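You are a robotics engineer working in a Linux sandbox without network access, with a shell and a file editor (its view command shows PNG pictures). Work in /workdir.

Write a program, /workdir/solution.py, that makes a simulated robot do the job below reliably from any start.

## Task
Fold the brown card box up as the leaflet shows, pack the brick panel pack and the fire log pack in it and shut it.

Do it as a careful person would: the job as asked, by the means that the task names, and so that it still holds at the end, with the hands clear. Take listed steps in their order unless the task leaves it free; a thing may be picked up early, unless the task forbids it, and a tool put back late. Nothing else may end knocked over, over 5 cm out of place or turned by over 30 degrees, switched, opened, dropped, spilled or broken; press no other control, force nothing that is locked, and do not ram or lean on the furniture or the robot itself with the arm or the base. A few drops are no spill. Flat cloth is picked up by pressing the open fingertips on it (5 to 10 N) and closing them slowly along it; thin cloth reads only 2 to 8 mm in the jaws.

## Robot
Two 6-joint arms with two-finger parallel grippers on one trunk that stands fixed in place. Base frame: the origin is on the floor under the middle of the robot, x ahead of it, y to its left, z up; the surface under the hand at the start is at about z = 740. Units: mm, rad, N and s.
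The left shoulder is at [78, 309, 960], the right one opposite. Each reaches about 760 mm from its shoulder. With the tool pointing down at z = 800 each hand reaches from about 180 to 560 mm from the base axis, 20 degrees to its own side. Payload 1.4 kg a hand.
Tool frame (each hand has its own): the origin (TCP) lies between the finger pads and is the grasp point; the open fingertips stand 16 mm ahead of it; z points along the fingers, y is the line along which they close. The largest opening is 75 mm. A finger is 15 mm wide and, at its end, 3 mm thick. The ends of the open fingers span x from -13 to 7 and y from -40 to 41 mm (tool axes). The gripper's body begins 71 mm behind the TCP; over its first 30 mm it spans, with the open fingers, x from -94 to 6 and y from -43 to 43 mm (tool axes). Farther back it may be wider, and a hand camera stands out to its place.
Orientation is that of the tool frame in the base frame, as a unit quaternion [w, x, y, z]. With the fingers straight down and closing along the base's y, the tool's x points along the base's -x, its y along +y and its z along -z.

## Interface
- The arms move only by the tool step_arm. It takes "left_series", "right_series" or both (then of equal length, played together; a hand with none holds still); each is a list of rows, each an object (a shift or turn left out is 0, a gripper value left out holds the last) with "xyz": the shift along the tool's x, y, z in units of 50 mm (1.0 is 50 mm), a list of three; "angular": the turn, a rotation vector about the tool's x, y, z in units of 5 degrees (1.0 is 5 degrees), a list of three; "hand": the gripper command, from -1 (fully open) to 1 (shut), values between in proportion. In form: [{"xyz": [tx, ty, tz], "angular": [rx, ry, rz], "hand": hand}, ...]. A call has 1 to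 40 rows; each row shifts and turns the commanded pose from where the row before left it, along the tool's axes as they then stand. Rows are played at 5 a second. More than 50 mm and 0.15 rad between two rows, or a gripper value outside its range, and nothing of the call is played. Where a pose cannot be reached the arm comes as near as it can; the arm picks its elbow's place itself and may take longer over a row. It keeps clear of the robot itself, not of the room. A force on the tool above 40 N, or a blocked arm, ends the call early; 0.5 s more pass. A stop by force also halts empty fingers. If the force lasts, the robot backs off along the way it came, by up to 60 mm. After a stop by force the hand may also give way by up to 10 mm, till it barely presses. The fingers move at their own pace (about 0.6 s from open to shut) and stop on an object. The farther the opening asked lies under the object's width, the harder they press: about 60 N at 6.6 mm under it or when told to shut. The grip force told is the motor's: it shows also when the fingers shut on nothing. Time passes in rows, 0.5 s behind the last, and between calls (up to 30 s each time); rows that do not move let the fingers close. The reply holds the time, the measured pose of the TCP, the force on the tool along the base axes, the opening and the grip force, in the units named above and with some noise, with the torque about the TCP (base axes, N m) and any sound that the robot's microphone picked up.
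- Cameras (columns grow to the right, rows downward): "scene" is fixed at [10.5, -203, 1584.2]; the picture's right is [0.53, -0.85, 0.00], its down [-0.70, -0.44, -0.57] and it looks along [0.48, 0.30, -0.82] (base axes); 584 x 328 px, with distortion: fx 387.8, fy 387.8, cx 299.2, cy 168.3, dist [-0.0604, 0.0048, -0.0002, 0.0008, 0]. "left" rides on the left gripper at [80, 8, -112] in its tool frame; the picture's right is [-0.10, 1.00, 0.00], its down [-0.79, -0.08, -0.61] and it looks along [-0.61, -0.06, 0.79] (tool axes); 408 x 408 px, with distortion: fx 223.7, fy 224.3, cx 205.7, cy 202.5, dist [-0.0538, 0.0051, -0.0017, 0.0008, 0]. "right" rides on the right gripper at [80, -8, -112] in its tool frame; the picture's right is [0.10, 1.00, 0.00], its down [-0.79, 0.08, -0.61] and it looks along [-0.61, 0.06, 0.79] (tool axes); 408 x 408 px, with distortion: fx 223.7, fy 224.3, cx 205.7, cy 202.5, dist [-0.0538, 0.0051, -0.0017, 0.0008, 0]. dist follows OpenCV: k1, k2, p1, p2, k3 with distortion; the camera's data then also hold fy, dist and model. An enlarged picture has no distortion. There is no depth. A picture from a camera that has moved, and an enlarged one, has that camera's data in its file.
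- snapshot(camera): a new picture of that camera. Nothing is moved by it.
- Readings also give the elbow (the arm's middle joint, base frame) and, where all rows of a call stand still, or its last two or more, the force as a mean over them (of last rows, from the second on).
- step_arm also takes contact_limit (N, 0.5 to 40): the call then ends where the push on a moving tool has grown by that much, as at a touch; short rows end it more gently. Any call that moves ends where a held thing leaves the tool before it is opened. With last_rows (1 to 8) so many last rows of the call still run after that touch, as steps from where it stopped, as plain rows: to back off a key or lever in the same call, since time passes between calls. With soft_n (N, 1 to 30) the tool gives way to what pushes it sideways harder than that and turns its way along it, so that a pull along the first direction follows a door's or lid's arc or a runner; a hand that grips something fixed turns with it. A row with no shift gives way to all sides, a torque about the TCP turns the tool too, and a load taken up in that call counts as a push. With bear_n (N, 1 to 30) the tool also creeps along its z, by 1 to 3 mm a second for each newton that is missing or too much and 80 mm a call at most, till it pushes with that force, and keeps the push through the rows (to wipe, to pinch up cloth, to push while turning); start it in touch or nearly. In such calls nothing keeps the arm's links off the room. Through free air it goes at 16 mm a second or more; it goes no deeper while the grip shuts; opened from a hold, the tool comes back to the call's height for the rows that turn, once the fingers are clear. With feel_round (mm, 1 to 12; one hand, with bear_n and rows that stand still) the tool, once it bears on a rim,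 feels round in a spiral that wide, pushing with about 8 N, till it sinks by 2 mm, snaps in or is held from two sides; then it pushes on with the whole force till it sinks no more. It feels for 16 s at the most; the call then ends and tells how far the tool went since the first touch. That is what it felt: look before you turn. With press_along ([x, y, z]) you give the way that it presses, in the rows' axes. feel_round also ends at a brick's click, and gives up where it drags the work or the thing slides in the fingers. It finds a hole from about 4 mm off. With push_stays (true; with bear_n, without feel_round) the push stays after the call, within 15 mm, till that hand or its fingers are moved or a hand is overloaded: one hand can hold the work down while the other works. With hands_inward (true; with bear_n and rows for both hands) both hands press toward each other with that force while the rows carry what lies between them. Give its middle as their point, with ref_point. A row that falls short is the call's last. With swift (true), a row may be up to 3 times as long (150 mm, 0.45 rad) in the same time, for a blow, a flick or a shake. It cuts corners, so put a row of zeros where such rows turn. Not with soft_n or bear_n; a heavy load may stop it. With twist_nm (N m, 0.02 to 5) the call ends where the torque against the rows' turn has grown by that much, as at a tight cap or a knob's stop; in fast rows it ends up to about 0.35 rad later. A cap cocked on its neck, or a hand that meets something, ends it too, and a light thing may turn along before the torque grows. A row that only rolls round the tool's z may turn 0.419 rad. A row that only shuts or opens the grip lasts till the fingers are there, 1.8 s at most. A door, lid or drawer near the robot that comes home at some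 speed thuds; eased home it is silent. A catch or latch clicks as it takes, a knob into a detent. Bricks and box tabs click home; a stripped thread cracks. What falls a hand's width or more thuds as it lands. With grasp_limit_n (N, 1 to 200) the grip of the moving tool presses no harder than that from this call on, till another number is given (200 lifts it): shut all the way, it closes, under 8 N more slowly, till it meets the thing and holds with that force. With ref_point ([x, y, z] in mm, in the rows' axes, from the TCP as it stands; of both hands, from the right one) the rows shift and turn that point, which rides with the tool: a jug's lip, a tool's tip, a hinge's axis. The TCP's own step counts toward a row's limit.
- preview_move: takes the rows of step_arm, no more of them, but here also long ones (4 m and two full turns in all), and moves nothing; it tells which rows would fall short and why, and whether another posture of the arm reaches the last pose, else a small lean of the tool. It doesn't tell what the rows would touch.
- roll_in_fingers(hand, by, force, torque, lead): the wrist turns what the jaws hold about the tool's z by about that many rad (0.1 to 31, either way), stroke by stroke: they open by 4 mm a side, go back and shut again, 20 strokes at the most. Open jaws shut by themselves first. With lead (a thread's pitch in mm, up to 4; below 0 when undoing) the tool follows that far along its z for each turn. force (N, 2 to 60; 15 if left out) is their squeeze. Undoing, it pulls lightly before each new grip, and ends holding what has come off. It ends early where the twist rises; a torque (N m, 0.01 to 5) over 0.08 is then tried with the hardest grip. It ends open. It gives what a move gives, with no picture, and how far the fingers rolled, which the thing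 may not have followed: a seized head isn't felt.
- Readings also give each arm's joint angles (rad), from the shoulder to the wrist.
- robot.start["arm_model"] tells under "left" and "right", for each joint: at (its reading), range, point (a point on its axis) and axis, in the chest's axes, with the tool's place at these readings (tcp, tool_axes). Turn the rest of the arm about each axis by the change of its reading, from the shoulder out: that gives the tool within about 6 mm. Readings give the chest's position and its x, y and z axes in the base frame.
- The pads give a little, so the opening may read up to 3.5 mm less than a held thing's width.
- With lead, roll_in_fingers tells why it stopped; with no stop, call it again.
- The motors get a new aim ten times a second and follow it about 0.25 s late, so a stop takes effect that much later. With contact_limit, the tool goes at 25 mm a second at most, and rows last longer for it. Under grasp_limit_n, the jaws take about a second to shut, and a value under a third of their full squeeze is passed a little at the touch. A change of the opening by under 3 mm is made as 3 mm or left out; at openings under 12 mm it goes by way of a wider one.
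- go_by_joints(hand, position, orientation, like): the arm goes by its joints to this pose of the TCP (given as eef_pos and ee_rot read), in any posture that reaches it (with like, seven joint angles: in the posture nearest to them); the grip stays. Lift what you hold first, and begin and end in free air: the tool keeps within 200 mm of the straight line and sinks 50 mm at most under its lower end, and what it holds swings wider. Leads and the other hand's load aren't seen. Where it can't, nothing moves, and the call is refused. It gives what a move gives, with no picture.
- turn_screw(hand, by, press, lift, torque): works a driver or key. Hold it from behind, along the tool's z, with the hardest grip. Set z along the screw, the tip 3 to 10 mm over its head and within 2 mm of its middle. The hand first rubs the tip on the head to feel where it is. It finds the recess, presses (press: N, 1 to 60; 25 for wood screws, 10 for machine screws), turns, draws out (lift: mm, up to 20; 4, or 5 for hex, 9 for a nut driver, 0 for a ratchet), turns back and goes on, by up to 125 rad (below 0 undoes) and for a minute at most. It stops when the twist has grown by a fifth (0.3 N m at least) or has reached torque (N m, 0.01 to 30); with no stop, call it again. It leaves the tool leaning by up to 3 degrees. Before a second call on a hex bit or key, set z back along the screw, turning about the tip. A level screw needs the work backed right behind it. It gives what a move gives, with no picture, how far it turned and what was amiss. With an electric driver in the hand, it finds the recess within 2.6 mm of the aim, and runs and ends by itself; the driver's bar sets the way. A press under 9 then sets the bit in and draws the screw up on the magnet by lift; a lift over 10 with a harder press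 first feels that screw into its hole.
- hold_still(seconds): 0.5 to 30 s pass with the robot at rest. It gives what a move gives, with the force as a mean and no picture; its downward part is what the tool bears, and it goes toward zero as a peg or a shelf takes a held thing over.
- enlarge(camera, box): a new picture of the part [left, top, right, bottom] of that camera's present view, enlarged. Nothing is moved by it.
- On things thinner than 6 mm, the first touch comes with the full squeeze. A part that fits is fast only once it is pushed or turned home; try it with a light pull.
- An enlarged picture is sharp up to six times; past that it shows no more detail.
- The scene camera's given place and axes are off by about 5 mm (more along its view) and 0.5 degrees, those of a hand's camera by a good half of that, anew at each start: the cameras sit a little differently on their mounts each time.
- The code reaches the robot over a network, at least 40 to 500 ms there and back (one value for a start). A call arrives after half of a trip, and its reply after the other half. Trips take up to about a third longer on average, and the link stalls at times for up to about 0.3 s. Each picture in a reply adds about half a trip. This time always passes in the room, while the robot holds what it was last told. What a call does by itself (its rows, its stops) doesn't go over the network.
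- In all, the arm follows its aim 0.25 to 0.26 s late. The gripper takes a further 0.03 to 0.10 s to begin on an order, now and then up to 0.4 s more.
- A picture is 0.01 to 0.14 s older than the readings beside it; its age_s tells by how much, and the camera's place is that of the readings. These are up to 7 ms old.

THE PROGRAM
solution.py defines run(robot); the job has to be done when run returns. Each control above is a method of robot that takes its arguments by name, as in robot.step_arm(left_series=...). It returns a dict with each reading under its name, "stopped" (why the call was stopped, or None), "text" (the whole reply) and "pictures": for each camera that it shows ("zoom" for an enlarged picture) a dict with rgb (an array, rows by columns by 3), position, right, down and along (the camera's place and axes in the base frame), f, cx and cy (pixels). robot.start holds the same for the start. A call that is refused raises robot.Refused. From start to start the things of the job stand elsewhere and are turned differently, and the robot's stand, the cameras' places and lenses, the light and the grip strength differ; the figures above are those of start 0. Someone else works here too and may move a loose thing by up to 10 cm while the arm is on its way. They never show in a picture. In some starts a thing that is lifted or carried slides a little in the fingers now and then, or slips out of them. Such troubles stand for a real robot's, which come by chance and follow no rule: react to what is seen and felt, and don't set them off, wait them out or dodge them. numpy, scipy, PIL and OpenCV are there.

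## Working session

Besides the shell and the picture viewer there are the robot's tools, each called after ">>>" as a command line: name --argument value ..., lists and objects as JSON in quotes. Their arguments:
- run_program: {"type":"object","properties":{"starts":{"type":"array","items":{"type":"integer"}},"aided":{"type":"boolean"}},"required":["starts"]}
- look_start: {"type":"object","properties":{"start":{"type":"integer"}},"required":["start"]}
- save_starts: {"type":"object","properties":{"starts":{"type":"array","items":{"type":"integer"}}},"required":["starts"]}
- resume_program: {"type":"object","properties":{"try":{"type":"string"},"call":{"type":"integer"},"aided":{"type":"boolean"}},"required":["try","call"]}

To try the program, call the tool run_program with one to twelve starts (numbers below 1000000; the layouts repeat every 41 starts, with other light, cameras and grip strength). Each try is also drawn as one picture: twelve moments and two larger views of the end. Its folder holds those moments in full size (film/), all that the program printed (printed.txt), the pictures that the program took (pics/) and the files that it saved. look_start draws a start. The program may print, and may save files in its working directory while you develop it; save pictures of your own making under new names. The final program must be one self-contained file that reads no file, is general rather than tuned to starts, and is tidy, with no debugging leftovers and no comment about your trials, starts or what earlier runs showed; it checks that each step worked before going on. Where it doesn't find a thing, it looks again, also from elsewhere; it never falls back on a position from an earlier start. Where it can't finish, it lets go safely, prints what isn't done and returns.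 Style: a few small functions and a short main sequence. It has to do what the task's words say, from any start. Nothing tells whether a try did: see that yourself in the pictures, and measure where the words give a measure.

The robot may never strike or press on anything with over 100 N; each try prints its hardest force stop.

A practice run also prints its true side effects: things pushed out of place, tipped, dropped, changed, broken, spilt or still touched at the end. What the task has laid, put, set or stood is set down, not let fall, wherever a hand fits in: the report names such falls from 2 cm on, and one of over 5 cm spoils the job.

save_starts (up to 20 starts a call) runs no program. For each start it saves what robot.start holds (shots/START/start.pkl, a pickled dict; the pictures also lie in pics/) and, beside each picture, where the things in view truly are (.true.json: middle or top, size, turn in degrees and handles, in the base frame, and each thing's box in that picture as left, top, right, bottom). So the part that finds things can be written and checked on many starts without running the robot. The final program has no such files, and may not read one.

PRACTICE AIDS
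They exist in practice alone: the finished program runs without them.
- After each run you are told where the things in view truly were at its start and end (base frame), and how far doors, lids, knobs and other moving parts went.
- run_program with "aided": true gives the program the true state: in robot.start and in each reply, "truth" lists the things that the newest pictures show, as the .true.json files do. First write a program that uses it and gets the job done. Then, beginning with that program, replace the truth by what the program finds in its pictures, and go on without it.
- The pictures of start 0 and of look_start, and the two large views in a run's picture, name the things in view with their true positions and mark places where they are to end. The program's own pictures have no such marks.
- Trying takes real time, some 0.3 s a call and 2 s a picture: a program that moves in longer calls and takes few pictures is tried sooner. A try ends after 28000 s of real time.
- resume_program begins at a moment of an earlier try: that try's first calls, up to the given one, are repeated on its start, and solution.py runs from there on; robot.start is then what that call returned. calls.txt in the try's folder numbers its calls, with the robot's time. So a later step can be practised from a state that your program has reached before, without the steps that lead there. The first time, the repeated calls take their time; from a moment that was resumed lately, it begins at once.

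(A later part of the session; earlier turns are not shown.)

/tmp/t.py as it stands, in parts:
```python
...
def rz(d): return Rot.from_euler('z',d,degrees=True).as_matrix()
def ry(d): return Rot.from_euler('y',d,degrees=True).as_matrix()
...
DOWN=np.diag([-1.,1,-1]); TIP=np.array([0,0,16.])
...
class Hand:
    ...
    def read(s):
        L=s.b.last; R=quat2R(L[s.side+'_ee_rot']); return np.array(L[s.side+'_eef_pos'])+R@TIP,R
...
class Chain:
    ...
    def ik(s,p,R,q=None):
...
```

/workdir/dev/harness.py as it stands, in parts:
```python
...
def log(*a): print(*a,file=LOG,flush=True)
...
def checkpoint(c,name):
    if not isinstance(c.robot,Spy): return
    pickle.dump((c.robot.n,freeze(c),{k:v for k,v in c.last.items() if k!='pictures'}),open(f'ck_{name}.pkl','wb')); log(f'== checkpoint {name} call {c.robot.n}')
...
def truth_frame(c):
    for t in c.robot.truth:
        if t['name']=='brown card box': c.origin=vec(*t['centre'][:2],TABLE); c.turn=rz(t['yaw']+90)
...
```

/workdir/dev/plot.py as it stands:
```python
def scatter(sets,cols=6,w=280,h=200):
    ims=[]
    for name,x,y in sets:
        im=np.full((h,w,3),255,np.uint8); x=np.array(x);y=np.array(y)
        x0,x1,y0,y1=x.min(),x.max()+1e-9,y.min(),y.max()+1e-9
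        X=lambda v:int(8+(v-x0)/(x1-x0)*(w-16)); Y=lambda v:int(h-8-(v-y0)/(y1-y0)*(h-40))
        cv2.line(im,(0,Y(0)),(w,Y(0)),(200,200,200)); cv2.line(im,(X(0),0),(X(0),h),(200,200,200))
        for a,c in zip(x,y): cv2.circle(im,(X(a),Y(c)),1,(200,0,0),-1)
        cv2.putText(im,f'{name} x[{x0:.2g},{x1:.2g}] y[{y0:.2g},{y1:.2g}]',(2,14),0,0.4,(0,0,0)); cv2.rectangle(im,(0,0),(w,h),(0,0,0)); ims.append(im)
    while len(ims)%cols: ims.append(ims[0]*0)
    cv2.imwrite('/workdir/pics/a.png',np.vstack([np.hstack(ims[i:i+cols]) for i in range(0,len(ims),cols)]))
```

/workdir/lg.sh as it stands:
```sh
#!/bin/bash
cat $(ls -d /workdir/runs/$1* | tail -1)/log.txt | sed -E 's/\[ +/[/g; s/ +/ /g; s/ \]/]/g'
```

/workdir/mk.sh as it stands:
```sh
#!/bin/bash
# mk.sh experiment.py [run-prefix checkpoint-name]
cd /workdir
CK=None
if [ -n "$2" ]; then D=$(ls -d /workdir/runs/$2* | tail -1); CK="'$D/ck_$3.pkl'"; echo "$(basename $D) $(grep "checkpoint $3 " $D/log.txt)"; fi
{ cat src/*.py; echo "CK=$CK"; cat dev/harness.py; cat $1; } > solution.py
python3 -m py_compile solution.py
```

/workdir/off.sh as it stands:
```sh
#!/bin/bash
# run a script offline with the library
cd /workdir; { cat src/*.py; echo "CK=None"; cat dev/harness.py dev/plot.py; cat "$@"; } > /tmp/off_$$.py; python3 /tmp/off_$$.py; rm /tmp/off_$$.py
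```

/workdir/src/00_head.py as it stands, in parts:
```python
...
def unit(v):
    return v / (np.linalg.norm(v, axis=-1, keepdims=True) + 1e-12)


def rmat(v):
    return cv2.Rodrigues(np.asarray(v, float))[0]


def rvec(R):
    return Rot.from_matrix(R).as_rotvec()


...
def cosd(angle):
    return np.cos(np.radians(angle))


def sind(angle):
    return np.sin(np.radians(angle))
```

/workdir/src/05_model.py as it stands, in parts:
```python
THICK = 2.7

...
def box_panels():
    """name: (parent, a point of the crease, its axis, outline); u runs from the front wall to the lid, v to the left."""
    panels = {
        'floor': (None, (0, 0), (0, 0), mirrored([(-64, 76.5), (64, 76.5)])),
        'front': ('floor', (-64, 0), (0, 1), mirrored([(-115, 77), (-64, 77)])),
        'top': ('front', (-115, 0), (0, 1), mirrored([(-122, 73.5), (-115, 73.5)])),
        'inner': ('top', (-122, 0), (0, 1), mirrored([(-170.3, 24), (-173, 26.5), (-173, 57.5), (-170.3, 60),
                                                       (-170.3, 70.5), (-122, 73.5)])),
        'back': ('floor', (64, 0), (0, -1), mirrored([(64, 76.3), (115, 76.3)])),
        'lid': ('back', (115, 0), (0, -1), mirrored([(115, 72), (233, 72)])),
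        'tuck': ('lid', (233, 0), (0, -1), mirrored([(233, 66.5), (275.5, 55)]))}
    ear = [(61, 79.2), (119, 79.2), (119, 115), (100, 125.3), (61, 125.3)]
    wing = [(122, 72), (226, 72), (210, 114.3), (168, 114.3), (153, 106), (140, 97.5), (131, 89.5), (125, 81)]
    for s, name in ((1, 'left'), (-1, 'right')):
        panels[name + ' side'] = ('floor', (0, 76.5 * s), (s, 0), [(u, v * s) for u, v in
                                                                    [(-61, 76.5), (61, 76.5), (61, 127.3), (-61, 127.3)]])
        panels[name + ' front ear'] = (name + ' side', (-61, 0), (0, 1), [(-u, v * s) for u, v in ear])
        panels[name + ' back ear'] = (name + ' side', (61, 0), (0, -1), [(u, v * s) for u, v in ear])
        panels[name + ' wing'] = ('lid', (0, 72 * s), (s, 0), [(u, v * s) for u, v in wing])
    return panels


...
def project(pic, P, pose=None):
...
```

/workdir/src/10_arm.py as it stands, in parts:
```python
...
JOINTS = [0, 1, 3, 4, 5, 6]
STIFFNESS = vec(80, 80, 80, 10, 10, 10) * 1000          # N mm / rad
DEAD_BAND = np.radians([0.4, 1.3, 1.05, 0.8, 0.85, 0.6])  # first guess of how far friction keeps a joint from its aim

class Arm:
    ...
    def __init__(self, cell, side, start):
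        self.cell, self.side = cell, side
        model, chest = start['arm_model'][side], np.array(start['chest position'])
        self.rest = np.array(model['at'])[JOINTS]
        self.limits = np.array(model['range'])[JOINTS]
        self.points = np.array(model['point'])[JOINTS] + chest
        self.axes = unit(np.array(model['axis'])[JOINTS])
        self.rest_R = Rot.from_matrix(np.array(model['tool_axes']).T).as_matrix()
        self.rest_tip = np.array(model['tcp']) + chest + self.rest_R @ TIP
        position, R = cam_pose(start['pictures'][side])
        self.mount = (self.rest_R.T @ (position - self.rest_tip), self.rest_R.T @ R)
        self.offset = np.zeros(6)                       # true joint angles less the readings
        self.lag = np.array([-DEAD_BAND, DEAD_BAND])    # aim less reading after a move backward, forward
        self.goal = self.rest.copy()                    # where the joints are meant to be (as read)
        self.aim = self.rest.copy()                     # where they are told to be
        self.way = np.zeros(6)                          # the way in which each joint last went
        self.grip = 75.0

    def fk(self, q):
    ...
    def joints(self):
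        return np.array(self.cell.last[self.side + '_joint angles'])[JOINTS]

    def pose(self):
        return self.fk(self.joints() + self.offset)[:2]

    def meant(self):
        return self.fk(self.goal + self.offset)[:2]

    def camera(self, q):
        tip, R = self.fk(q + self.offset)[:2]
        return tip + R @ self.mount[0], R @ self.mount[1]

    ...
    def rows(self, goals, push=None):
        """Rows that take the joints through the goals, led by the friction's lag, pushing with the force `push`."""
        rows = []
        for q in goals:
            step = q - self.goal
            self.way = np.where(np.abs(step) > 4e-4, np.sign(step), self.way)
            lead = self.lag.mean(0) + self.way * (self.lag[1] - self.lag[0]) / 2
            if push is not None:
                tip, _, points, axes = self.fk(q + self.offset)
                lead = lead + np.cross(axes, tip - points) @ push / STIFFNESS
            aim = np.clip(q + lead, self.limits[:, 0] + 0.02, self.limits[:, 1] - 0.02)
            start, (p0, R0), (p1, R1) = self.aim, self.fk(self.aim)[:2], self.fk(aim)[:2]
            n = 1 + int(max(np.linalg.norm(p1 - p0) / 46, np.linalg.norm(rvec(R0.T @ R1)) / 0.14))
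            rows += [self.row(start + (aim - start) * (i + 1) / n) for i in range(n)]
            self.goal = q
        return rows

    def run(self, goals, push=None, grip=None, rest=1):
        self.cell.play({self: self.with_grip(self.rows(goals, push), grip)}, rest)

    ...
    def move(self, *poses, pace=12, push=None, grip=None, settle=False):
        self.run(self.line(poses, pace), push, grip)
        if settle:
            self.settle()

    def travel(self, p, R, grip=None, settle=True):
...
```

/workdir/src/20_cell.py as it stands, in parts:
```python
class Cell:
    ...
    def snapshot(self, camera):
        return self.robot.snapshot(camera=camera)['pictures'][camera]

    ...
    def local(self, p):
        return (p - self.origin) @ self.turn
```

```bash
cd /workdir; cat > src/08_hand.py <<'EOF'
def block(xs, ys, zs):
    return np.array([(x, y, z) for x in xs for y in ys for z in zs], float)


def hand_solids(opening):
    """The hand as convex pieces, in tool axes from the tip."""
    sections = [(0, -5, 3), (-26, -29, 6), (-48, -50, 15), (-65, -93, 23.5), (-82, -93, 23.5)]   # z, least x, thickness
    solids = [np.vstack([block((x, 6.5), (s * opening / 2, s * (opening / 2 + t)), (z,)) for z, x, t in pair])
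              for s in (1, -1) for pair in zip(sections, sections[1:])]
    return solids + [block((-90, 7), (-44, 44), (-78, -102)), block((-93, -15), (-29, 29), (-102, -160))]


EOF
cat > src/30_calib.py <<'EOF'
# ---------------------------------------------------------------- calibration on the flat blank

def flat_outline(step=4):
    """Points on the outline of the flat blank, their outward normals, and whether they face open table."""
    sheet = np.zeros((2400, 4000), np.uint8)
    outlines = [panel[3] for panel in PANELS.values()]
    for outline, value in [(o, 1) for o in outlines] + [(o, 0) for o in SLOTS]:
        cv2.fillPoly(sheet, [np.round((np.array(outline) + [190, 150]) * 8).astype(np.int32)], value)

    def card(p):
        return sheet[int((p[1] + 150) * 8), int((p[0] + 190) * 8)]

    points, normals, clear = [], [], []
    for outline in outlines + SLOTS:
        for a, b in zip(np.array(outline, float), np.roll(outline, -1, 0)):
            count, normal = int(np.linalg.norm(b - a) / step), unit(vec(b[1] - a[1], a[0] - b[0]))
            for p in a + np.outer((np.arange(count) + 0.5) / max(count, 1), b - a):
                if card(p - normal) != card(p + normal):
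                    out = normal if card(p - normal) else -normal
                    points.append([*p, THICK])
                    normals.append([*out, 0])
                    clear.append(not card(p + 6 * out))
    return np.array(points), np.array(normals), np.array(clear)


FLAT = flat_outline()


def brownness(rgb):
    rgb = rgb.astype(np.float32)
    return (rgb[..., 0] - rgb[..., 2]) / (rgb.sum(-1) + 30)


def own_hand_mask(pic, arm):
    mask = np.zeros(pic['rgb'].shape[:2], np.uint8)
    for solid in hand_solids(arm.grip):
        solid = np.c_[solid[:, :2], np.maximum(solid[:, 2], -125)]
        cv2.fillConvexPoly(mask, cv2.convexHull(project(pic, solid, arm.mount).clip(-999, 999).astype(np.int32)), 1)
    return cv2.dilate(mask, np.ones((15, 15)))


def sample(image, xy, interpolation=cv2.INTER_LINEAR):
    xy = xy.astype(np.float32)
    return cv2.remap(image, xy[..., 0], xy[..., 1], interpolation, borderMode=cv2.BORDER_REPLICATE)


def fit_flat(pic, pose, hidden, radii=(30, 22, 14, 8, 5, 3, 2, 2)):
    """The camera's pose in the frame of the flat blank, its square-root information, and the share of edges found."""
    points, normals, clear = FLAT
    rgb = pic['rgb'].astype(np.float32)
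    coarse = cv2.GaussianBlur(brownness(rgb), (0, 0), 0.7)
    fine = cv2.GaussianBlur(rgb[..., 0] - rgb[..., 2], (0, 0), 0.6) / 400

    def moved(x):
        return pose[0] + x[:3], rmat(x[3:]) @ pose[1]

    x = np.zeros(6)
    for radius in radii:
        uv = project(pic, points, moved(x))
        along = project(pic, points + np.cross(normals, UP), moved(x)) - uv
        out = unit(np.c_[along[:, 1], -along[:, 0]])
        out *= np.sign(((project(pic, points + normals, moved(x)) - uv) * out).sum(1))[:, None]
        seen = (uv > 3).all(1) & (uv < np.array(fine.shape[::-1]) - 4).all(1) & (clear | (radius < 6))
        seen &= ((points - moved(x)[0]) @ moved(x)[1][:, 2] > 20) & (sample(hidden, uv[None], cv2.INTER_NEAREST)[0] == 0)
        steps = np.arange(-radius - 1, radius + 1.1, 0.25)
        grid = uv[:, None] + steps[None, :, None] * out[:, None]
        profile = sample(coarse if radius > 2 else fine, grid)
        drop = (profile[:, :-8] - profile[:, 8:]) * (sample(hidden, grid, cv2.INTER_NEAREST)[:, 4:-4] == 0)
        best = np.argmax(drop * (1 - 0.4 * np.abs(steps[4:-4]) / radius), 1)
        use = seen & (drop[np.arange(len(best)), best] > 0.03)
        if use.sum() < 25:
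            return None
        target = uv + steps[4:-4][best, None] * out

        def misfit(x):
            return np.r_[((project(pic, points[use], moved(x)) - target[use]) * out[use]).sum(1), x[:3] / 20, x[3:] / 0.08]

        result = least_squares(misfit, x, loss='cauchy', f_scale=max(0.4, radius / 5), x_scale=[1, 1, 1, .005, .005, .005])
        x = result.x
    return moved(x), np.sum(np.abs(misfit(x)[:-6]) < 0.8), seen.sum()


def solve_calibration(cell, looks):
    """Joint offsets, camera mounts and the blank's place that best explain the looks (arm, joints, camera in box frame)."""
    mounts = [arm.mount for arm in cell.arms]
    origin, turn = cell.origin, cell.turn

    def apply(x):
        cell.origin, cell.turn = origin + [x[0], x[1], 0], rmat(UP * x[2]) @ turn
        for arm, mount, y in zip(cell.arms, mounts, (x[3:15], x[15:])):
            arm.offset, arm.mount = y[:6], (mount[0] + y[6:9], rmat(y[9:]) @ mount[1])

    spread = np.r_[30, 30, 0.1, np.tile([.012, .02, .03, .035, .035, .03, 2.5, 2.5, 2.5, .006, .006, .006], 2)]

    def misfit(x):
        apply(x * spread)
        errors = [x]
        for arm, q, (position, R) in looks:
            p, axes = arm.camera(q)
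            lever = -arm.mount[0] @ arm.mount[1]
            errors += [(p + axes @ lever - cell.at(*position + R @ lever)) / 0.8, rvec(axes @ (cell.turn @ R).T) / 0.004]
        return np.concatenate(errors)

    result = least_squares(misfit, np.zeros(27))
    return misfit(result.x)[27:].reshape(-1, 6)


def tool(lean=0, toward=0, roll=0):
    """Tool axes in the box frame: rolled from DOWN, then leaning with the wrist toward that heading."""
    return rmat(np.radians(lean) * vec(-sind(toward), cosd(toward), 0)) @ rz(roll) @ DOWN


def park(arm):
    s = 1 if arm.side == 'left' else -1
    arm.travel(vec(290, 330 * s, 990), ry(-15) @ DOWN, settle=False)


def calibrate(cell):
    looks = []
    for arm, other, s in ((cell.left, cell.right, 1), (cell.right, cell.left, -1)):
        park(other)
        heading = np.degrees(np.arctan2(*(cell.origin - arm.points[0])[1::-1]))
        for u, v, z, lean, toward, roll in [(0, 0, 130, 20, 180, 0), (60, 40, 70, 35, 110, 40), (-40, 60, 60, 30, 250, -40),
                                            (60, -40, 60, 10, 180, -70), (-30, -40, 60, 45, 180, 0), (0, 40, 50, 10, 90, 70)]:
            p, R = cell.at(u, v, z), rz(heading) @ tool(lean, toward, roll)
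            if arm.ik(p, R, arm.goal)[1] > 1:
                continue
            arm.travel(p, R, grip=0)
            cell.last = cell.robot.hold_still(seconds=0.6)
            pic = cell.snapshot(arm.side)
            position, axes = arm.camera(arm.joints())
            fit = fit_flat(pic, (cell.local(position), cell.turn.T @ axes), own_hand_mask(pic, arm))
            if fit and fit[1] > max(60, 0.6 * fit[2]):
                looks.append((arm, arm.joints(), fit[0]))
            log('look', fit and fit[1:])
    log(solve_calibration(cell, looks))
    log([(np.degrees(a.offset), a.mount[0]) for a in cell.arms], cell.origin, np.degrees(rvec(cell.turn)))
    park(cell.right)


EOF
cat > dev/e5.py <<'EOF'
def experiment(c):
    truth_frame(c)
    calibrate(c)
    log([np.degrees(a.lag) for a in c.arms])
    checkpoint(c,'cal')
EOF
./mk.sh dev/e5.py
```

```text
(no output)
```

>>> run_program --starts '[0]' --aided true

```text
start 0: the program ran to its end; ended at 107 s after 64 calls; force stops 0; side effects: none; picture: runs/007_start0/film.png
truly, at the start (base frame, mm): brown card box middle [400.0, 26.0, 741.0], turned -66.0 degrees; brick panel pack middle [437.0, -188.0, 748.0], turned -82.0 degrees; brown card box inside top [402.0, 27.0, 743.0], turned -66.0 degrees; fire log pack middle [567.0, -209.0, 748.0], turned -74.0 degrees; brass tie rod middle [555.0, -309.0, 836.0], turned 90.0 degrees; brown card box right front ear middle [359.0, -103.0, 741.0], turned to -0.0 degrees (shut 90.0, open 0.0); brown card box right side middle [441.0, -67.0, 741.0], turned to -0.0 degrees (shut 90.0, open 0.0); stair tread middle [532.0, -420.0, 773.0], turned 96.0 degrees; brown card box inner wall middle [265.0, -32.0, 741.0], turned to -0.0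 degrees (shut 90.0, open 0.0); brown card box wall top middle [292.0, -21.0, 741.0], turned to -0.0 degrees (shut 90.0, open 0.0); stair tread middle [653.0, -307.0, 773.0], turned 84.0 degrees; brown card box front wall middle [318.0, -10.0, 741.0], turned to -0.0 degrees (shut 90.0, open 0.0); brown card box right back ear middle [523.0, -31.0, 741.0], turned to 0.0 degrees (shut 90.0, open 0.0); brown card box left back ear middle [441.0, 156.0, 741.0], turned to 0.0 degrees (shut 90.0, open 0.0); brown card box left lid wing middle [526.0, 181.0, 741.0], turned to 0.0 degrees (shut 90.0, open 0.0); brown card box back wall middle [483.0, 62.0, 741.0], turned to -0.0 degrees (shut 90.0, open 0.0)
truly, at the end (base frame, mm): brown card box middle [400.0, 26.0, 741.0], turned -66.0 degrees; brick panel pack middle [437.0, -188.0, 748.0], turned -82.0 degrees; brown card box inside top [402.0, 27.0, 743.0], turned -66.0 degrees; fire log pack middle [567.0, -209.0, 748.0], turned -74.0 degrees; brass tie rod middle [555.0, -309.0, 836.0], turned 90.0 degrees; brown card box left side middle [359.0, 120.0, 741.0], turned to -0.0 degrees (shut 90.0, open 0.0); brown card box left back ear middle [441.0, 156.0, 741.0], turned to 0.0 degrees (shut 90.0, open 0.0); brown card box left front ear middle [277.0, 84.0, 741.0], turned to -0.0 degrees (shut 90.0, open 0.0); brown card box right front ear middle [359.0, -103.0, 741.0], turned to -0.0 degrees (shut 90.0, open 0.0); stair tread middle [532.0, -420.0, 773.0], turned 96.0 degrees; brown card box left lid wing middle [526.0, 181.0, 741.0], turned to 0.0 degrees (shut 90.0, open 0.0); brown card box inner wall middle [265.0, -32.0, 741.0], turned to -0.0 degrees (shut 90.0, open 0.0); brown card box right side middle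 [441.0, -67.0, 741.0], turned to -0.0 degrees (shut 90.0, open 0.0); brown card box wall top middle [292.0, -21.0, 741.0], turned to -0.0 degrees (shut 90.0, open 0.0); brown card box front wall middle [318.0, -10.0, 741.0], turned to -0.0 degrees (shut 90.0, open 0.0); brown card box back wall middle [483.0, 62.0, 741.0], turned to -0.0 degrees (shut 90.0, open 0.0)
truly, parts that move: brown card box right front ear turns from 90 (shut) to 0 (open) degrees: -0 at the start, -0 to -0 on the way, -0 at the end; brown card box right side turns from 90 (shut) to 0 (open) degrees: -0 at the start, -0 to -0 on the way, -0 at the end; brown card box inner wall turns from 90 (shut) to 0 (open) degrees: -0 at the start, -0 to -0 on the way, -0 at the end; brown card box wall top turns from 90 (shut) to 0 (open) degrees: -0 at the start, -0 to -0 on the way, -0 at the end; brown card box front wall turns from 90 (shut) to 0 (open) degrees: -0 at the start, -0 to -0 on the way, -0 at the end; brown card box right back ear turns from 90 (shut) to 0 (open) degrees: 0 at the start, 0 to 0 on the way, 0 at the end; brown card box left back ear turns from 90 (shut) to 0 (open) degrees: 0 at the start, 0 to 0 on the way, 0 at the end; brown card box left lid wing turns from 90 (shut) to 0 (open) degrees: 0 at the start, 0 to 0 on the way, 0 at the end
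```

```bash
cd /workdir; ./lg.sh | sed 's/box(.*//' | cut -c1-200
```

```text
#1 2s R[-246.1 -278.7 250.3] e[-0.9 1.7 0.3] 
#2 6s L[-3.2 1. 127.7] e[-3.2 1. -2.3] 
#3 8s L[-1. 1.2 127.8] e[-1. 1.2 -2.2] 
#4 9s L[1.4 -1.4 132.6] e[1.4 -1.4 2.6] 
#5 10s L[0.5 -0.8 129.8] e[0.5 -0.8 -0.2] 
#6 11s L[0.3 -0.4 130.1] e[0.3 -0.4 0.1] R[-247.2 -278.7 249.6] e[-2. 1.8 -0.4] 
 #7 pic1 left 
look (np.int64(291), np.int64(329))
#8 15s L[60.3 41.6 68.] e[0.3 1.6 -2.] 
#9 16s L[62.8 37.9 72.9] e[2.8 -2.1 2.9] 
#10 18s L[64.1 39.7 71.] e[4.1 -0.3 1.] 
#11 19s L[57. 40.8 68.3] e[-3. 0.8 -1.7] 
#12 20s L[60.2 41.6 69.5] e[0.2 1.6 -0.5] 
#13 22s L[60.7 41.3 69.8] e[0.7 1.3 -0.2] R[-247.2 -278.7 249.1] e[-1.9 1.7 -0.9] 
 #14 pic2 left 
look (np.int64(224), np.int64(268))
#15 27s L[-39.9 61.1 58.] e[0.1 1.1 -2.] 
#16 28s L[-39.6 59.8 59.7] e[0.4 -0.2 -0.3] 
#17 29s L[-40. 59.5 59.9] e[0. -0.5 -0.1] R[-247.4 -278.6 249.2] e[-2.1 1.9 -0.8] 
 #18 pic3 left 
look (np.int64(320), np.int64(365))
#19 32s L[56.7 -38.6 57.3] e[-3.3 1.4 -2.7] 
#20 34s L[60.3 -39.7 59.7] e[0.3 0.3 -0.3] 
#21 35s L[60.3 -39.7 59.7] e[0.3 0.3 -0.3] R[-247.5 -278.8 249.2] e[-2.3 1.7 -0.8] 
 #22 pic4 left 
look (np.int64(188), np.int64(200))
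#23 39s L[-30. -38.8 59.7] e[-0. 1.2 -0.3] 
#24 41s L[-31.9 -40.2 59.] e[-1.9 -0.2 -1.] 
#25 42s L[-28. -38.6 59.1] e[2. 1.4 -0.9] 
#26 43s L[-30.9 -39.7 59.1] e[-0.9 0.3 -0.9] 
#27 44s L[-29.9 -40.2 59.7] e[0.1 -0.2 -0.3] 
#28 46s L[-29.9 -40.2 59.7] e[0.1 -0.2 -0.3] R[-247.8 -278.2 249.1] e[-2.5 2.3 -0.9] 
 #29 pic5 left 
look (np.int64(170), np.int64(217))
#30 50s L[0.6 39.1 51.7] e[0.6 -0.9 1.7] 
#31 52s L[-1.5 39.9 49.5] e[-1.5 -0.2 -0.5] 
#32 53s L[-1.6 40.5 49.4] e[-1.5 0.4 -0.6] 
#33 54s L[0.1 39.7 50.1] e[0.1 -0.3 0.1] 
#34 56s L[0.5 39.2 50.5] e[0.5 -0.8 0.5] R[-247.4 -278.5 249.2] e[-2.1 2. -0.8] 
 #35 pic6 left 
look (np.int64(209), np.int64(226))
#36 59s L[24.2 322.5 253.7] e[1.1 0. 3.7] 
#37 64s R[-0.4 -0.9 129.1] e[-0.4 -0.9 -0.9] 
#38 65s R[0.7 1.7 130.3] e[0.7 1.7 0.3] 
#39 66s R[-2.3 -3.7 126.9] e[-2.3 -3.7 -3.1] 
#40 67s R[1.3 1.6 132.9] e[1.3 1.6 2.9] 
#41 69s R[-0.6 -1.9 129.] e[-0.6 -1.9 -1.] 
#42 70s L[23.4 324.1 253.2] e[0.3 1.7 3.2] R[-0.6 -1.9 129.] e[-0.6 -1.9 -1.] 
 #43 pic7 right 
look (np.int64(279), np.int64(294))
#44 73s R[-41.8 59.8 59.2] e[-1.8 -0.2 -0.8] 
#45 75s R[-38. 60.3 60.9] e[2. 0.3 0.9] 
#46 76s R[-40.2 60.1 59.6] e[-0.2 0.1 -0.4] 
#47 77s L[23. 324.2 252.6] e[-0.2 1.8 2.6] R[-40.2 60.1 59.6] e[-0.2 0.1 -0.4] 
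 #48 pic8 right 
look (np.int64(144), np.int64(150))
#49 80s R[57.5 -40.2 59.] e[-2.5 -0.2 -1.] 
#50 81s R[60.3 -40.8 60.8] e[0.3 -0.8 0.8] 
#51 83s L[23.1 324.5 252.6] e[-0.1 2. 2.6] R[60.5 -40.8 61.] e[0.5 -0.8 1.] 
 #52 pic9 right 
look (np.int64(199), np.int64(199))
#53 87s R[-31. -42. 57.5] e[-1. -2. -2.5] 
#54 88s R[-30. -40.7 59.8] e[-0. -0.7 -0.2] 
#55 89s L[22.6 324.6 252.1] e[-0.5 2.1 2.1] R[-30. -40.7 59.8] e[-0. -0.7 -0.2] 
 #56 pic10 right 
look (np.int64(283), np.int64(341))
#57 94s R[0.3 41.7 49.8] e[0.3 1.7 -0.2] 
#58 95s R[-0.6 37.4 47.7] e[-0.6 -2.6 -2.3] 
#59 97s R[-0.6 41. 51.3] e[-0.6 1. 1.3] 
#60 98s R[2.3 38.7 52.8] e[2.3 -1.3 2.8] 
#61 99s R[1.3 41.8 51.3] e[1.3 1.8 1.3] 
#62 100s L[21.8 325.3 251.7] e[-1.4 2.8 1.7] R[1.3 41.8 51.3] e[1.3 1.8 1.3] 
 #63 pic11 right 
look (np.int64(178), np.int64(186))
[[-0. -1.4 0.5 -1.7 -0.6 -0.6]
 [0.2 -0.2 0.8 -0.3 1.1 0.6]
 [-1.8 -0.1 0.5 -0.7 -0.9 -1.6]
 [2.8 1.9 -0.2 1.5 0.4 -0.8]
 [-0.5 -1.9 1. -1. 0.2 0.6]
 [-1.2 2.4 -2.3 0.3 1.9 -0.4]
 [1.3 -1.5 0.6 0.7 -0.8 -1.8]
 [-0.1 0.3 0.2 0.2 1.9 0.5]
 [1.3 -0.1 -2.2 1. 0.6 0.8]
 [-0.4 0.1 -1.8 1.2 -0.4 -1.1]
 [-1.5 0.4 2.6 0.5 0.2 2.7]]
[(array([-1.5, -0.5, 1.3, 2.4, 1.9, 1.5]), array([78.4, 7.4, -128.1])), (array([1.8, 1.1, -0.7, -1.1, 1.2, 0.1]), array([81.4, -7.2, -128.4]))] [393.4 38.6 740.] [0. 0. 25.3]
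#64 106s R[-249.4 -289.6 253.4] e[1.8 -0.8 3.4] 
[array([[-0.6, -1.6, -0.8, -0.7, -0.8, -0.7],
 [0.3, 1. , 0.7, 0.5, 0.5, 0.4]]), array([[0.1, -1.5, -0.4, -1.2, -0.5, -0.3],
 [0.4, 1.1, 0.8, 0.2, 0.6, 0.5]])]
== checkpoint cal call 64
```

```bash
cd /workdir; cat > /tmp/a.py <<'EOF'
import collections
np.set_printoptions(precision=2)
allr=pickle.load(open('/tmp/allr.pkl','rb'))
P,N,C=FLAT; acc=collections.defaultdict(list)
for s in (0,14,15):
    out=pickle.load(open(f'runs/006_start{s}/out.pkl','rb')); data,st=pickle.load(open(f'runs/006_start{s}/data.pkl','rb'))
    st['pictures']=pickle.load(open(f'shots/{s}/start.pkl','rb'))['pictures']
    t=[t for t in st['truth'] if t['name']=='brown card box'][0]; c=vec(*t['centre'][:2],740); Rb=rz(t['yaw']+90)
    for side in ('left','right'):
        arm=Arm(None,side,st); arm.grip=0
        for o,r in zip([o for o in out if o[0]==side],allr[s,side]):
            pic=o[1]; hid=own_hand_mask(pic,arm); pose=(Rb.T@(r['cam2'][0]-c),Rb.T@r['cam2'][1])
            pose=fit_flat(pic,pose,hid,(3,2,2))[0]
            rgb=pic['rgb'].astype(np.float32); fine=cv2.GaussianBlur(rgb[...,0]-rgb[...,2],(0,0),0.6)/400
            st_=np.arange(-3,3.01,0.1); G=project(pic,P[:,None]+st_[None,:,None]*N[:,None],pose)
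            T=unit(project(pic,P+np.cross(N,UP),pose)-project(pic,P,pose)); d=G[:,40]-G[:,20]; scale=np.abs(T[:,0]*d[:,1]-T[:,1]*d[:,0])/2
            ok=(G>3).all((1,2))&(G<404).all((1,2))&(sample(hid,G,cv2.INTER_NEAREST).max(1)==0)&(scale>0.9)&((P-pose[0])@pose[1][:,2]>30)
            pr=sample(fine,G,cv2.INTER_CUBIC); g=pr[:,:-10]-pr[:,10:]; k=g.argmax(1)
            for i in np.flatnonzero(ok&(g.max(1)>0.02)): acc[i].append((st_[5+k[i]],((pose[0]-P[i])@N[i])>0))
rows=collections.OrderedDict()
for i in sorted(acc):
    key=(tuple(np.round([N[i][0],N[i][1]*np.sign(P[i][1])],2)),round(P[i]@N[i],1))
    rows.setdefault(key,[]).extend([(a,b,P[i][0],abs(P[i][1]),P[i][1]>0) for a,b in acc[i]])
for k,v in rows.items():
    v=np.array(v); m=lambda x: round(np.median(x),2) if len(x)>3 else None
    print(np.array(k[0]),k[1],'u',v[:,2].min().round(),v[:,2].max().round(),'v',v[:,3].min().round(),v[:,3].max().round(),len(v),'far',m(v[v[:,1]==0,0]),'near',m(v[v[:,1]==1,0]))
EOF
./off.sh /tmp/a.py
```

```text
[-0.  1.] 76.5 u -62.0 62.0 v 76.0 76.0 153 far 0.1 near 0.1
[-0.  1.] 77.0 u -113.0 -66.0 v 77.0 77.0 1019 far 0.3 near 0.0
[-1.  0.] 115.0 u -115.0 -115.0 v 75.0 75.0 112 far 0.0 near 0.0
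[-0.  1.] 73.5 u -118.0 -118.0 v 74.0 74.0 82 far 0.1 near -0.15
[-1. -0.] 173.0 u -173.0 -173.0 v 29.0 55.0 421 far -0.1 near -0.2
[-1. -0.] 170.3 u -170.0 -170.0 v 2.0 68.0 504 far -0.4 near -0.5
[-0.06  1.  ] 80.9 u -168.0 -124.0 v 71.0 73.0 839 far 0.1 near -0.2
[-0.  1.] 76.3 u 66.0 113.0 v 76.0 76.0 973 far -0.2 near -0.3
[ 1. -0.] 115.0 u 115.0 115.0 v 74.0 74.0 21 far 1.4 near None
[-0.  1.] 72.0 u 117.0 231.0 v 72.0 72.0 122 far 0.5 near 0.7
[ 1. -0.] 233.0 u 233.0 233.0 v 70.0 70.0 1 far None near None
[0.26 0.97] 125.0 u 235.0 274.0 v 56.0 66.0 89 far -0.1 near -0.1
[1. 0.] 61.0 u 61.0 61.0 v 79.0 79.0 48 far 1.0 near None
[0. 1.] 127.3 u -59.0 59.0 v 127.0 127.0 2721 far -0.1 near -0.4
[-1.  0.] 61.0 u -61.0 -61.0 v 79.0 79.0 113 far -0.3 near -0.2
[-0. -1.] -79.2 u -117.0 117.0 v 79.0 79.0 2312 far -0.3 near -0.5
[-1. -0.] 119.0 u -119.0 -119.0 v 81.0 113.0 839 far 0.5 near 0.3
[-0.48  0.88] 157.8 u -117.0 -102.0 v 116.0 124.0 412 far 0.2 near -0.3
[-0.  1.] 125.3 u -98.0 98.0 v 125.0 125.0 1445 far -0.1 near -0.3
[1. 0.] 119.0 u 119.0 119.0 v 81.0 113.0 123 far 0.7 near None
[0.48 0.88] 157.8 u 102.0 117.0 v 116.0 124.0 194 far 0.1 near -0.3
[0.94 0.35] 236.9 u 211.0 225.0 v 74.0 112.0 33 far 0.3 near None
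[0. 1.] 114.3 u 170.0 208.0 v 114.0 114.0 214 far 0.0 near -0.1
[-0.48  0.87] 18.7 u 155.0 166.0 v 107.0 113.0 99 far -0.1 near -0.2
[-0.55  0.84] 5.0 u 142.0 151.0 v 99.0 105.0 103 far 0.4 near 0.4
[-0.66  0.75] -20.1 u 132.0 138.0 v 91.0 96.0 101 far 0.5 near 0.5
[-0.82  0.58] -55.4 u 126.0 130.0 v 83.0 87.0 56 far None near 0.7
[-0.95  0.32] -93.0 u 123.0 124.0 v 74.0 79.0 47 far None near 0.7
[-0.  1.] 23.5 u -57.0 -57.0 v 24.0 24.0 154 far 0.2 near -0.2
[-1. -0.] 54.5 u -54.0 -54.0 v 26.0 58.0 1498 far 0.1 near -0.3
[-0. -1.] -60.0 u -57.0 -57.0 v 60.0 60.0 139 far 0.1 near -0.1
[ 1. -0.] -59.0 u -59.0 -59.0 v 26.0 58.0 1499 far 0.3 near -0.1
```

```bash
cd /workdir; python3 - <<'EOF'
import re
def sub(f,a,b,n=1):
    s=open(f).read(); assert a in s,(f,a); open(f,'w').write(s.replace(a,b))
f='src/05_model.py'
sub(f,"ear = [(61, 79.2), (119, 79.2), (119, 115), (100, 125.3), (61, 125.3)]","ear = [(61, 79.5), (119.4, 79.5), (119.4, 114.8), (100, 125.2), (61, 125.2)]")
sub(f,"170.3","170"); sub(f,"(115, 72), (233, 72)","(115, 72.3), (233, 72.3)")
sub(f,"[(122, 72), (226, 72), (210, 114.3), (168, 114.3), (153, 106), (140, 97.5), (131, 89.5), (125, 81)]","[(121.3, 72), (226, 72), (210, 114.3), (168, 114.3), (153, 106.2), (139.7, 97.8), (130.5, 89.8), (124.4, 81.3)]")
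sub(f,"THICK = 2.7","THICK = 2.8")
f='src/10_arm.py'
sub(f,"DEAD_BAND = np.radians([0.4, 1.3, 1.05, 0.8, 0.85, 0.6])","SLACK = np.radians([0.16, 0.03, 0, 0.08, 0.12, 0.12])   # half the play between a motor and its link\nDEAD_BAND = np.radians([0.5, 1.3, 0.9, 0.75, 0.8, 0.6])")
sub(f,"        self.grip = 75.0\n","        self.turned = self.rest.copy()                  # where it began to go that way\n        self.grip = 75.0\n")
sub(f,"        return np.array(self.cell.last[self.side + '_joint angles'])[JOINTS]","        motors = np.array(self.cell.last[self.side + '_joint angles'])[JOINTS]\n        return np.clip(self.turned, motors - SLACK, motors + SLACK)")
sub(f,"            self.way = np.where(np.abs(step) > 4e-4, np.sign(step), self.way)\n","            way = np.where(np.abs(step) > 4e-4, np.sign(step), self.way)\n            self.turned, self.way = np.where(way != self.way, self.goal, self.turned), way\n")
f='src/30_calib.py'
sub(f,"np.r_[30, 30, 0.1, np.tile","np.r_[(0.5, 0.5, 0.003) if getattr(cell, 'trust', 0) else (10, 10, 0.03), np.tile")
EOF
cat > dev/e6.py <<'EOF'
def hold(c,arm,u,v,R,force=6,z=THICK):
    arm.travel(c.at(u,v,60),c.turn@R,grip=0,settle=False)
    arm.move((c.at(u,v,z+6),None),settle=True)
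    arm.move((c.at(u,v,z),None),pace=3)
    arm.run([arm.goal],push=-UP*force)
def unhold(c,arm,up=70):
    p,R=arm.meant(); arm.move((p+UP*15,R),(p+UP*up,R),pace=8)
def experiment(c):
    truth_frame(c); c.trust=1; c.robot.verbose=False
    calibrate(c); c.robot.verbose=2
    hold(c,c.left,0,35,tool(30,90,-30))
    checkpoint(c,'hold')
    A=c.right
    for lean,roll,grip in ((5,0,0),(15,0,0),(45,0,75),(60,0,75),(10,90,0)):
        log('--',lean,roll,grip)
        R=c.turn@tool(lean,-90,roll); off=R@vec(0,grip/2+(1.5 if grip else 0),0)
        P=lambda v,z:c.at(0,v,z)+off
        try:
            A.travel(P(-138,50),R,grip=grip,settle=False)
            A.move((P(-138,8),None),settle=True)
            A.move((P(-138,0),None),pace=3,push=-UP*1)
            A.move((P(-128,0),None),pace=3,push=-UP*1)
            A.run([A.goal],push=c.turn@vec(0,3,-0.5)); c.snapshot('right')
            for a in (5,12,25,45):
                A.move((P(-76.5-51*cosd(a),51*sind(a)),None),pace=2,push=c.turn@vec(0,3,0))
            c.snapshot('right')
            A.move((P(-138,50),None))
        except Failed as e: log(e)
EOF
./mk.sh dev/e6.py
```

```text
(no output)
```

>>> run_program --starts '[0]' --aided true

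```text
start 0: the program ran to its end; ended at 207 s after 129 calls; force stops 0; side effects: order box is still touched; picture: runs/008_start0/film.png
truly, at the start (base frame, mm): brown card box middle [400.0, 26.0, 741.0], turned -66.0 degrees; brick panel pack middle [437.0, -188.0, 748.0], turned -82.0 degrees; brown card box inside top [402.0, 27.0, 743.0], turned -66.0 degrees; fire log pack middle [567.0, -209.0, 748.0], turned -74.0 degrees; brass tie rod middle [555.0, -309.0, 836.0], turned 90.0 degrees; brown card box right front ear middle [359.0, -103.0, 741.0], turned to -0.0 degrees (shut 90.0, open 0.0); brown card box right side middle [441.0, -67.0, 741.0], turned to -0.0 degrees (shut 90.0, open 0.0); stair tread middle [532.0, -420.0, 773.0], turned 96.0 degrees; brown card box inner wall middle [265.0, -32.0, 741.0], turned to -0.0 degrees (shut 90.0, open 0.0); brown card box wall top middle [292.0, -21.0, 741.0], turned to -0.0 degrees (shut 90.0, open 0.0); stair tread middle [653.0, -307.0, 773.0], turned 84.0 degrees; brown card box front wall middle [318.0, -10.0, 741.0], turned to -0.0 degrees (shut 90.0, open 0.0); brown card box right back ear middle [523.0, -31.0, 741.0], turned to 0.0 degrees (shut 90.0, open 0.0); brown card box left back ear middle [441.0, 156.0, 741.0], turned to 0.0 degrees (shut 90.0, open 0.0); brown card box left lid wing middle [526.0, 181.0, 741.0], turned to 0.0 degrees (shut 90.0, open 0.0); brown card box back wall middle [483.0, 62.0, 741.0], turned to -0.0 degrees (shut 90.0, open 0.0)
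truly, at the end (base frame, mm): brown card box middle [400.0, 26.0, 741.0], turned -66.0 degrees; brick panel pack middle [437.0, -188.0, 748.0], turned -82.0 degrees; brown card box inside top [402.0, 27.0, 743.0], turned -66.0 degrees; brown card box left side middle [359.0, 120.0, 741.0], turned to 0.0 degrees (shut 90.0, open 0.0); brown card box right side middle [441.0, -67.0, 742.0], turned to 0.1 degrees (shut 90.0, open 0.0); brown card box front wall middle [318.0, -10.0, 741.0], turned to 0.0 degrees (shut 90.0, open 0.0); brown card box back wall middle [483.0, 62.0, 741.0], turned to 0.0 degrees (shut 90.0, open 0.0); brown card box left front ear middle [277.0, 84.0, 742.0], turned to -0.0 degrees (shut 90.0, open 0.0); brown card box left back ear middle [441.0, 155.0, 741.0], turned to 0.0 degrees (shut 90.0, open 0.0); brown card box right back ear middle [523.0, -31.0, 742.0], turned to 0.0 degrees (shut 90.0, open 0.0); brown card box right front ear middle [359.0, -103.0, 742.0], turned to 0.0 degrees (shut 90.0, open 0.0); brown card box wall top middle [292.0, -21.0, 742.0], turned to -0.0 degrees (shut 90.0, open 0.0); brown card box inner wall middle [265.0, -33.0, 742.0], turned to -0.0 degrees (shut 90.0, open 0.0); brown card box lid middle [560.0, 96.0, 741.0], turned to -0.0 degrees (shut 90.0, open 0.0); brown card box left lid wing middle [526.0, 180.0, 741.0], turned to 0.0 degrees (shut 90.0, open 0.0); brown card box right lid wing middle [599.0, 14.0, 742.0], turned to -0.0 degrees (shut 90.0, open 0.0)
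truly, parts that move: brown card box right front ear turns from 90 (shut) to 0 (open) degrees: -0 at the start, -0 to -0 on the way, 0 at the end; brown card box right side turns from 90 (shut) to 0 (open) degrees: -0 at the start, -0 to 6.1 on the way, 0.1 at the end; brown card box inner wall turns from 90 (shut) to 0 (open) degrees: -0 at the start, -0 to -0 on the way, -0 at the end; brown card box wall top turns from 90 (shut) to 0 (open) degrees: -0 at the start, -0 to -0 on the way, -0 at the end; brown card box front wall turns from 90 (shut) to 0 (open) degrees: -0 at the start, -0 to -0 on the way, 0 at the end; brown card box right back ear turns from 90 (shut) to 0 (open) degrees: 0 at the start, 0 to 0 on the way, 0 at the end; brown card box left back ear turns from 90 (shut) to 0 (open) degrees: 0 at the start, 0 to 0 on the way, 0 at the end; brown card box left lid wing turns from 90 (shut) to 0 (open) degrees: 0 at the start, 0 to 0 on the way, 0 at the end
```

```bash
cd /workdir; ./lg.sh | grep -v look | sed 's/ lag\[[^]]*\]//' | cut -c1-200
```

```text
[[0.2 0.3 2.4 -1.5 -1.2 1.3]
 [-3.6 4.9 -2.1 -0.2 0.4 -0.6]
 [-3.7 -0.8 -0.2 -0.6 0.1 0.6]
 [-0.6 2.9 -0.5 0.2 -0.4 -1.3]
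 [2.2 -5.8 2.4 -1.2 -0.9 0.8]
 [-1.9 1.3 -1.9 -1.8 1.5 -1.4]
 [0.9 0.7 0.2 0.6 -0.1 -1.5]
 [-0.2 1.5 -0.4 -0. 1.2 0.9]
 [1.5 -0.2 -1.2 -0. 0.8 1.4]
 [-1.6 -0.9 -1.9 0.1 0. -2.2]
 [1.2 1.1 3.1 0.5 2.1 1.4]]
[(array([-0.8, 1.3, -2.1, 3.6, 1.8, 1.3]), array([79.1, 7. , -128.])), (array([0.5, -0. , 1. , -1.2, 0.9, -0.4]), array([79.2, -7.5, -126.1]))] [398.3 27.6 740.] [0. 0. 24.5]
#64 110s L[-1.5 37. 57.6] e[-1.5 2. -2.4] F[0.6 1.3 1.9] box(400,26,741;24) 
#65 111s L[-3.3 38.6 6.] e[-3.3 3.6 -2.8] F[1.6 -0.6 2.3] box(400,26,742;24) 
#66 113s L[2.2 32.7 9.1] e[2.2 -2.3 0.3] F[-2.5 2.2 1.2] box(400,26,742;24) 
#67 114s L[-0.5 35.6 8.7] e[-0.5 0.6 -0.1] F[2.7 -3.4 -3.] box(400,26,742;24) 
#68 115s L[-0.9 34.8 5.3] e[-0.8 -0.2 2.5] F[0.6 -0.2 3.1] box(400,26,741;24) 
#69 116s L[-1.2 36.1 3.3] e[-1.2 1. 0.5] F[-0.8 -0.4 8.9] box(400,26,741;24) 
== checkpoint hold call 69
-- 5 0 0
#70 120s R[-1.4 -136.2 50.3] e[-1.4 1.8 0.3] F[-8.4 0.1 -0.2] box(400,26,741;24) 
#71 122s R[-1.9 -135. 8.7] e[-1.9 3. 0.7] F[0.8 -0.7 1.7] box(400,26,741;24) 
#72 123s R[-1.2 -137.3 7.4] e[-1.2 0.7 -0.6] F[-7.3 0.3 1.4] box(400,26,741;24) 
#73 124s R[-1.2 -138.1 6.9] e[-1.2 -0.1 -1.1] F[-7.4 0.6 1.3] box(400,26,741;24) 
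#74 126s R[0.3 -138. 8.5] e[0.3 0. 0.5] F[7.4 0.9 -1.7] box(400,26,741;24) 
#75 127s R[0.6 -137.2 -2.] e[0.6 0.8 -2.] F[0.6 -0.5 2.1] box(400,26,741;24) 
#76 129s R[-0.6 -130.1 -3.6] e[-0.6 -2.1 -3.6] F[-2.4 -0.8 2.4] box(400,26,741;24) 
#77 130s R[-0.3 -128.5 -2.7] e[-0.2 -0.5 -2.7] F[-1.4 -4.4 3.] box(400,26,741;24) 
 #78 pic12 right box(400,26,741;24) 
#79 132s R[-0. -128.5 0.1] e[-0. -1.2 -4.3] F[0.4 -4. -3.4] box(400,26,741;24) RS=2 
#80 133s R[-0. -128.5 3.5] e[-0. -2.1 -7.1] F[0.8 -3.8 -3.2] box(400,26,741;24) RS=6 
#81 135s R[-1.8 -103.2 18.9] e[-1.7 19.5 -2.6] F[0.3 -1. -3.6] box(400,26,741;24) 
#82 138s R[-2.1 -96.2 32.6] e[-2.1 16.3 -3.5] F[-0.2 -0.5 -2.2] box(400,26,741;24) 
 #83 pic13 right box(400,26,741;24) 
#84 140s R[-1.5 -135.6 47.3] e[-1.5 2.4 -2.7] F[-0.1 0.4 -3.1] box(400,26,741;24) 
-- 15 0 0
#85 141s R[-0.4 -139.2 48.3] e[-0.4 -1.2 -1.7] F[-5.5 1. 1.7] box(400,26,741;24) 
#86 143s R[1.2 -138.3 7.5] e[1.2 -0.3 -0.5] F[0.4 0.1 1.2] box(400,26,741;24) 
#87 144s R[0.7 -139.1 7.1] e[0.7 -1.1 -0.9] F[3.4 0.1 -1.] box(400,26,741;24) 
#88 146s R[-0.5 -139. 6.4] e[-0.5 -1. -1.6] F[6.8 -0.5 -1.7] box(400,26,741;24) 
#89 147s R[0.5 -138.3 8.6] e[0.5 -0.3 0.6] F[3.5 -0.7 -2.5] box(400,26,741;24) 
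#90 148s R[-1.4 -137.3 -3.4] e[-1.4 0.7 -3.4] F[-0.4 -0. 2.5] box(400,26,741;24) 
#91 150s R[-1.4 -130.4 -3.4] e[-1.4 -2.4 -3.4] F[6.7 -0.3 -1.5] box(400,26,741;24) 
#92 151s R[-1.7 -128.3 -2.6] e[-1.7 -0.3 -2.6] F[7.5 -5. -1.3] box(400,26,741;24) 
 #93 pic14 right box(400,26,741;24) 
#94 153s R[-1.6 -127.9 1.9] e[-1.6 -0.6 -2.5] F[-2.2 -4.2 -4.4] box(400,26,741;24) RS=5 
#95 154s R[1.2 -108.7 15.8] e[1.2 17.6 5.2] F[4.8 -0.6 -2.4] box(400,26,741;24) 
#96 156s R[2.4 -106.1 25.3] e[2.4 16.6 3.7] F[3. -1.3 -2.1] box(400,26,741;24) 
#97 159s R[-1.5 -96.4 36.7] e[-1.5 16.2 0.7] F[0.8 0.2 -2.1] box(400,26,741;24) 
 #98 pic15 right box(400,26,741;24) 
#99 161s R[-1.8 -134.2 50.] e[-1.8 3.8 -0.] F[-0.5 0.6 -2.8] box(400,26,741;24) 
-- 45 0 75
#100 163s R[-0.2 -111.2 76.4] e[-0.1 -0.8 -1.1] F[-8.7 3.2 0.4] box(400,26,741;24) 
#101 165s R[-2.2 -110.7 35.3] e[-2.2 -0.3 -0.3] F[0.2 0.4 2.3] box(400,26,741;24) 
#102 166s R[-2.5 -110.6 30.] e[-2.5 -0.2 -5.6] F[-2.2 1.4 1.] box(400,26,741;24) 
#103 168s R[-0.1 -110.3 35.4] e[-0.1 0.1 -0.2] F[3.9 -1. -2.6] box(400,26,741;24) 
#104 169s R[-1.9 -110.7 24.9] e[-1.8 -0.2 -2.6] F[0. -0.1 0.9] box(400,26,741;24) 
#105 171s R[-0.4 -101.1 27.] e[-0.4 -0.7 -0.6] F[8.1 -3.2 -2.6] box(400,26,741;24) 
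#106 172s R[-2.4 -89.5 31.7] e[-2.4 11. 4.2] F[7.9 -2.2 -2.3] box(400,26,741;24) 
 #107 pic16 right box(400,26,741;24) 
#108 173s R[-3.2 -85.3 36.9] e[-3.2 14.5 4.9] F[5.8 -1.8 -2.7] box(400,26,741;24) 
#109 175s R[-3.2 -85.1 42.3] e[-3.2 13.7 4.1] F[4.9 -1.3 -2.1] box(400,26,741;24) 
#110 177s R[-4.1 -80.4 53.6] e[-4.1 14.8 4.4] F[4.1 -1.2 -2.2] box(400,26,741;24) 
#111 180s R[-0.5 -72.8 71.1] e[-0.5 12.2 7.4] F[7.8 -2.9 -1.8] box(400,26,741;24) 
 #112 pic17 right box(400,26,741;24) 
#113 181s R[0.7 -110. 79.4] e[0.7 0.4 1.8] F[-8.8 2.9 0.1] box(400,26,741;24) 
-- 60 0 75
the right arm cannot reach [447. -80. 824.]
-- 10 90 0
#114 186s R[-0.1 -137.4 53.3] e[-0.1 0.6 3.3] F[6. 0.1 -0.4] box(400,26,741;24) 
#115 188s R[-1.4 -136.3 8.6] e[-1.4 1.7 0.6] F[0.1 -0. 2.] box(400,26,741;24) 
#116 189s R[0.6 -136.2 10.9] e[0.6 1.8 2.9] F[5.7 0.2 -1.2] box(400,26,741;24) 
#117 190s R[-0.7 -136.7 6.6] e[-0.7 1.3 -1.4] F[-2.2 -0.1 1.8] box(400,26,741;24) 
#118 192s R[0.7 -136.3 9.4] e[0.7 1.7 1.4] F[-0.7 -0.2 -1.9] box(400,26,741;24) 
#119 193s R[1. -137. 9.4] e[1. 1. 1.4] F[5.4 0.5 -1.5] box(400,26,741;24) 
#120 194s R[-2. -138.3 -2.5] e[-2. -0.3 -2.5] F[0.9 1. 4.5] box(400,26,741;24) 
#121 196s R[-2.7 -133.2 -2.9] e[-2.6 -5.2 -2.9] F[-5.3 -2.3 2.1] box(400,26,741;24) 
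#122 197s R[-1.6 -131.6 -2.1] e[-1.6 -3.6 -2.1] F[-4.1 -4.5 1.8] box(400,26,741;24) 
 #123 pic18 right box(400,26,741;24) 
#124 199s R[1. -112.2 5.] e[1. 15.1 0.6] F[0.4 -0.7 -1.8] box(400,26,741;24) 
#125 200s R[0.3 -111.4 10.1] e[0.3 15. -0.5] F[-0.5 0.4 -2.7] box(400,26,741;24) 
#126 202s R[1.3 -109.9 20.5] e[1.3 12.8 -1.] F[-1.2 -0.5 -2.4] box(400,26,741;24) 
#127 205s R[0.8 -99.1 34.9] e[0.8 13.5 -1.2] F[-1.1 -0.7 -3.2] box(400,26,741;24) 
 #128 pic19 right box(400,26,741;24) 
#129 207s R[-0. -140.3 49.2] e[-0. -2.3 -0.8] F[0.1 0. -2.6] box(400,26,741;24) 
```

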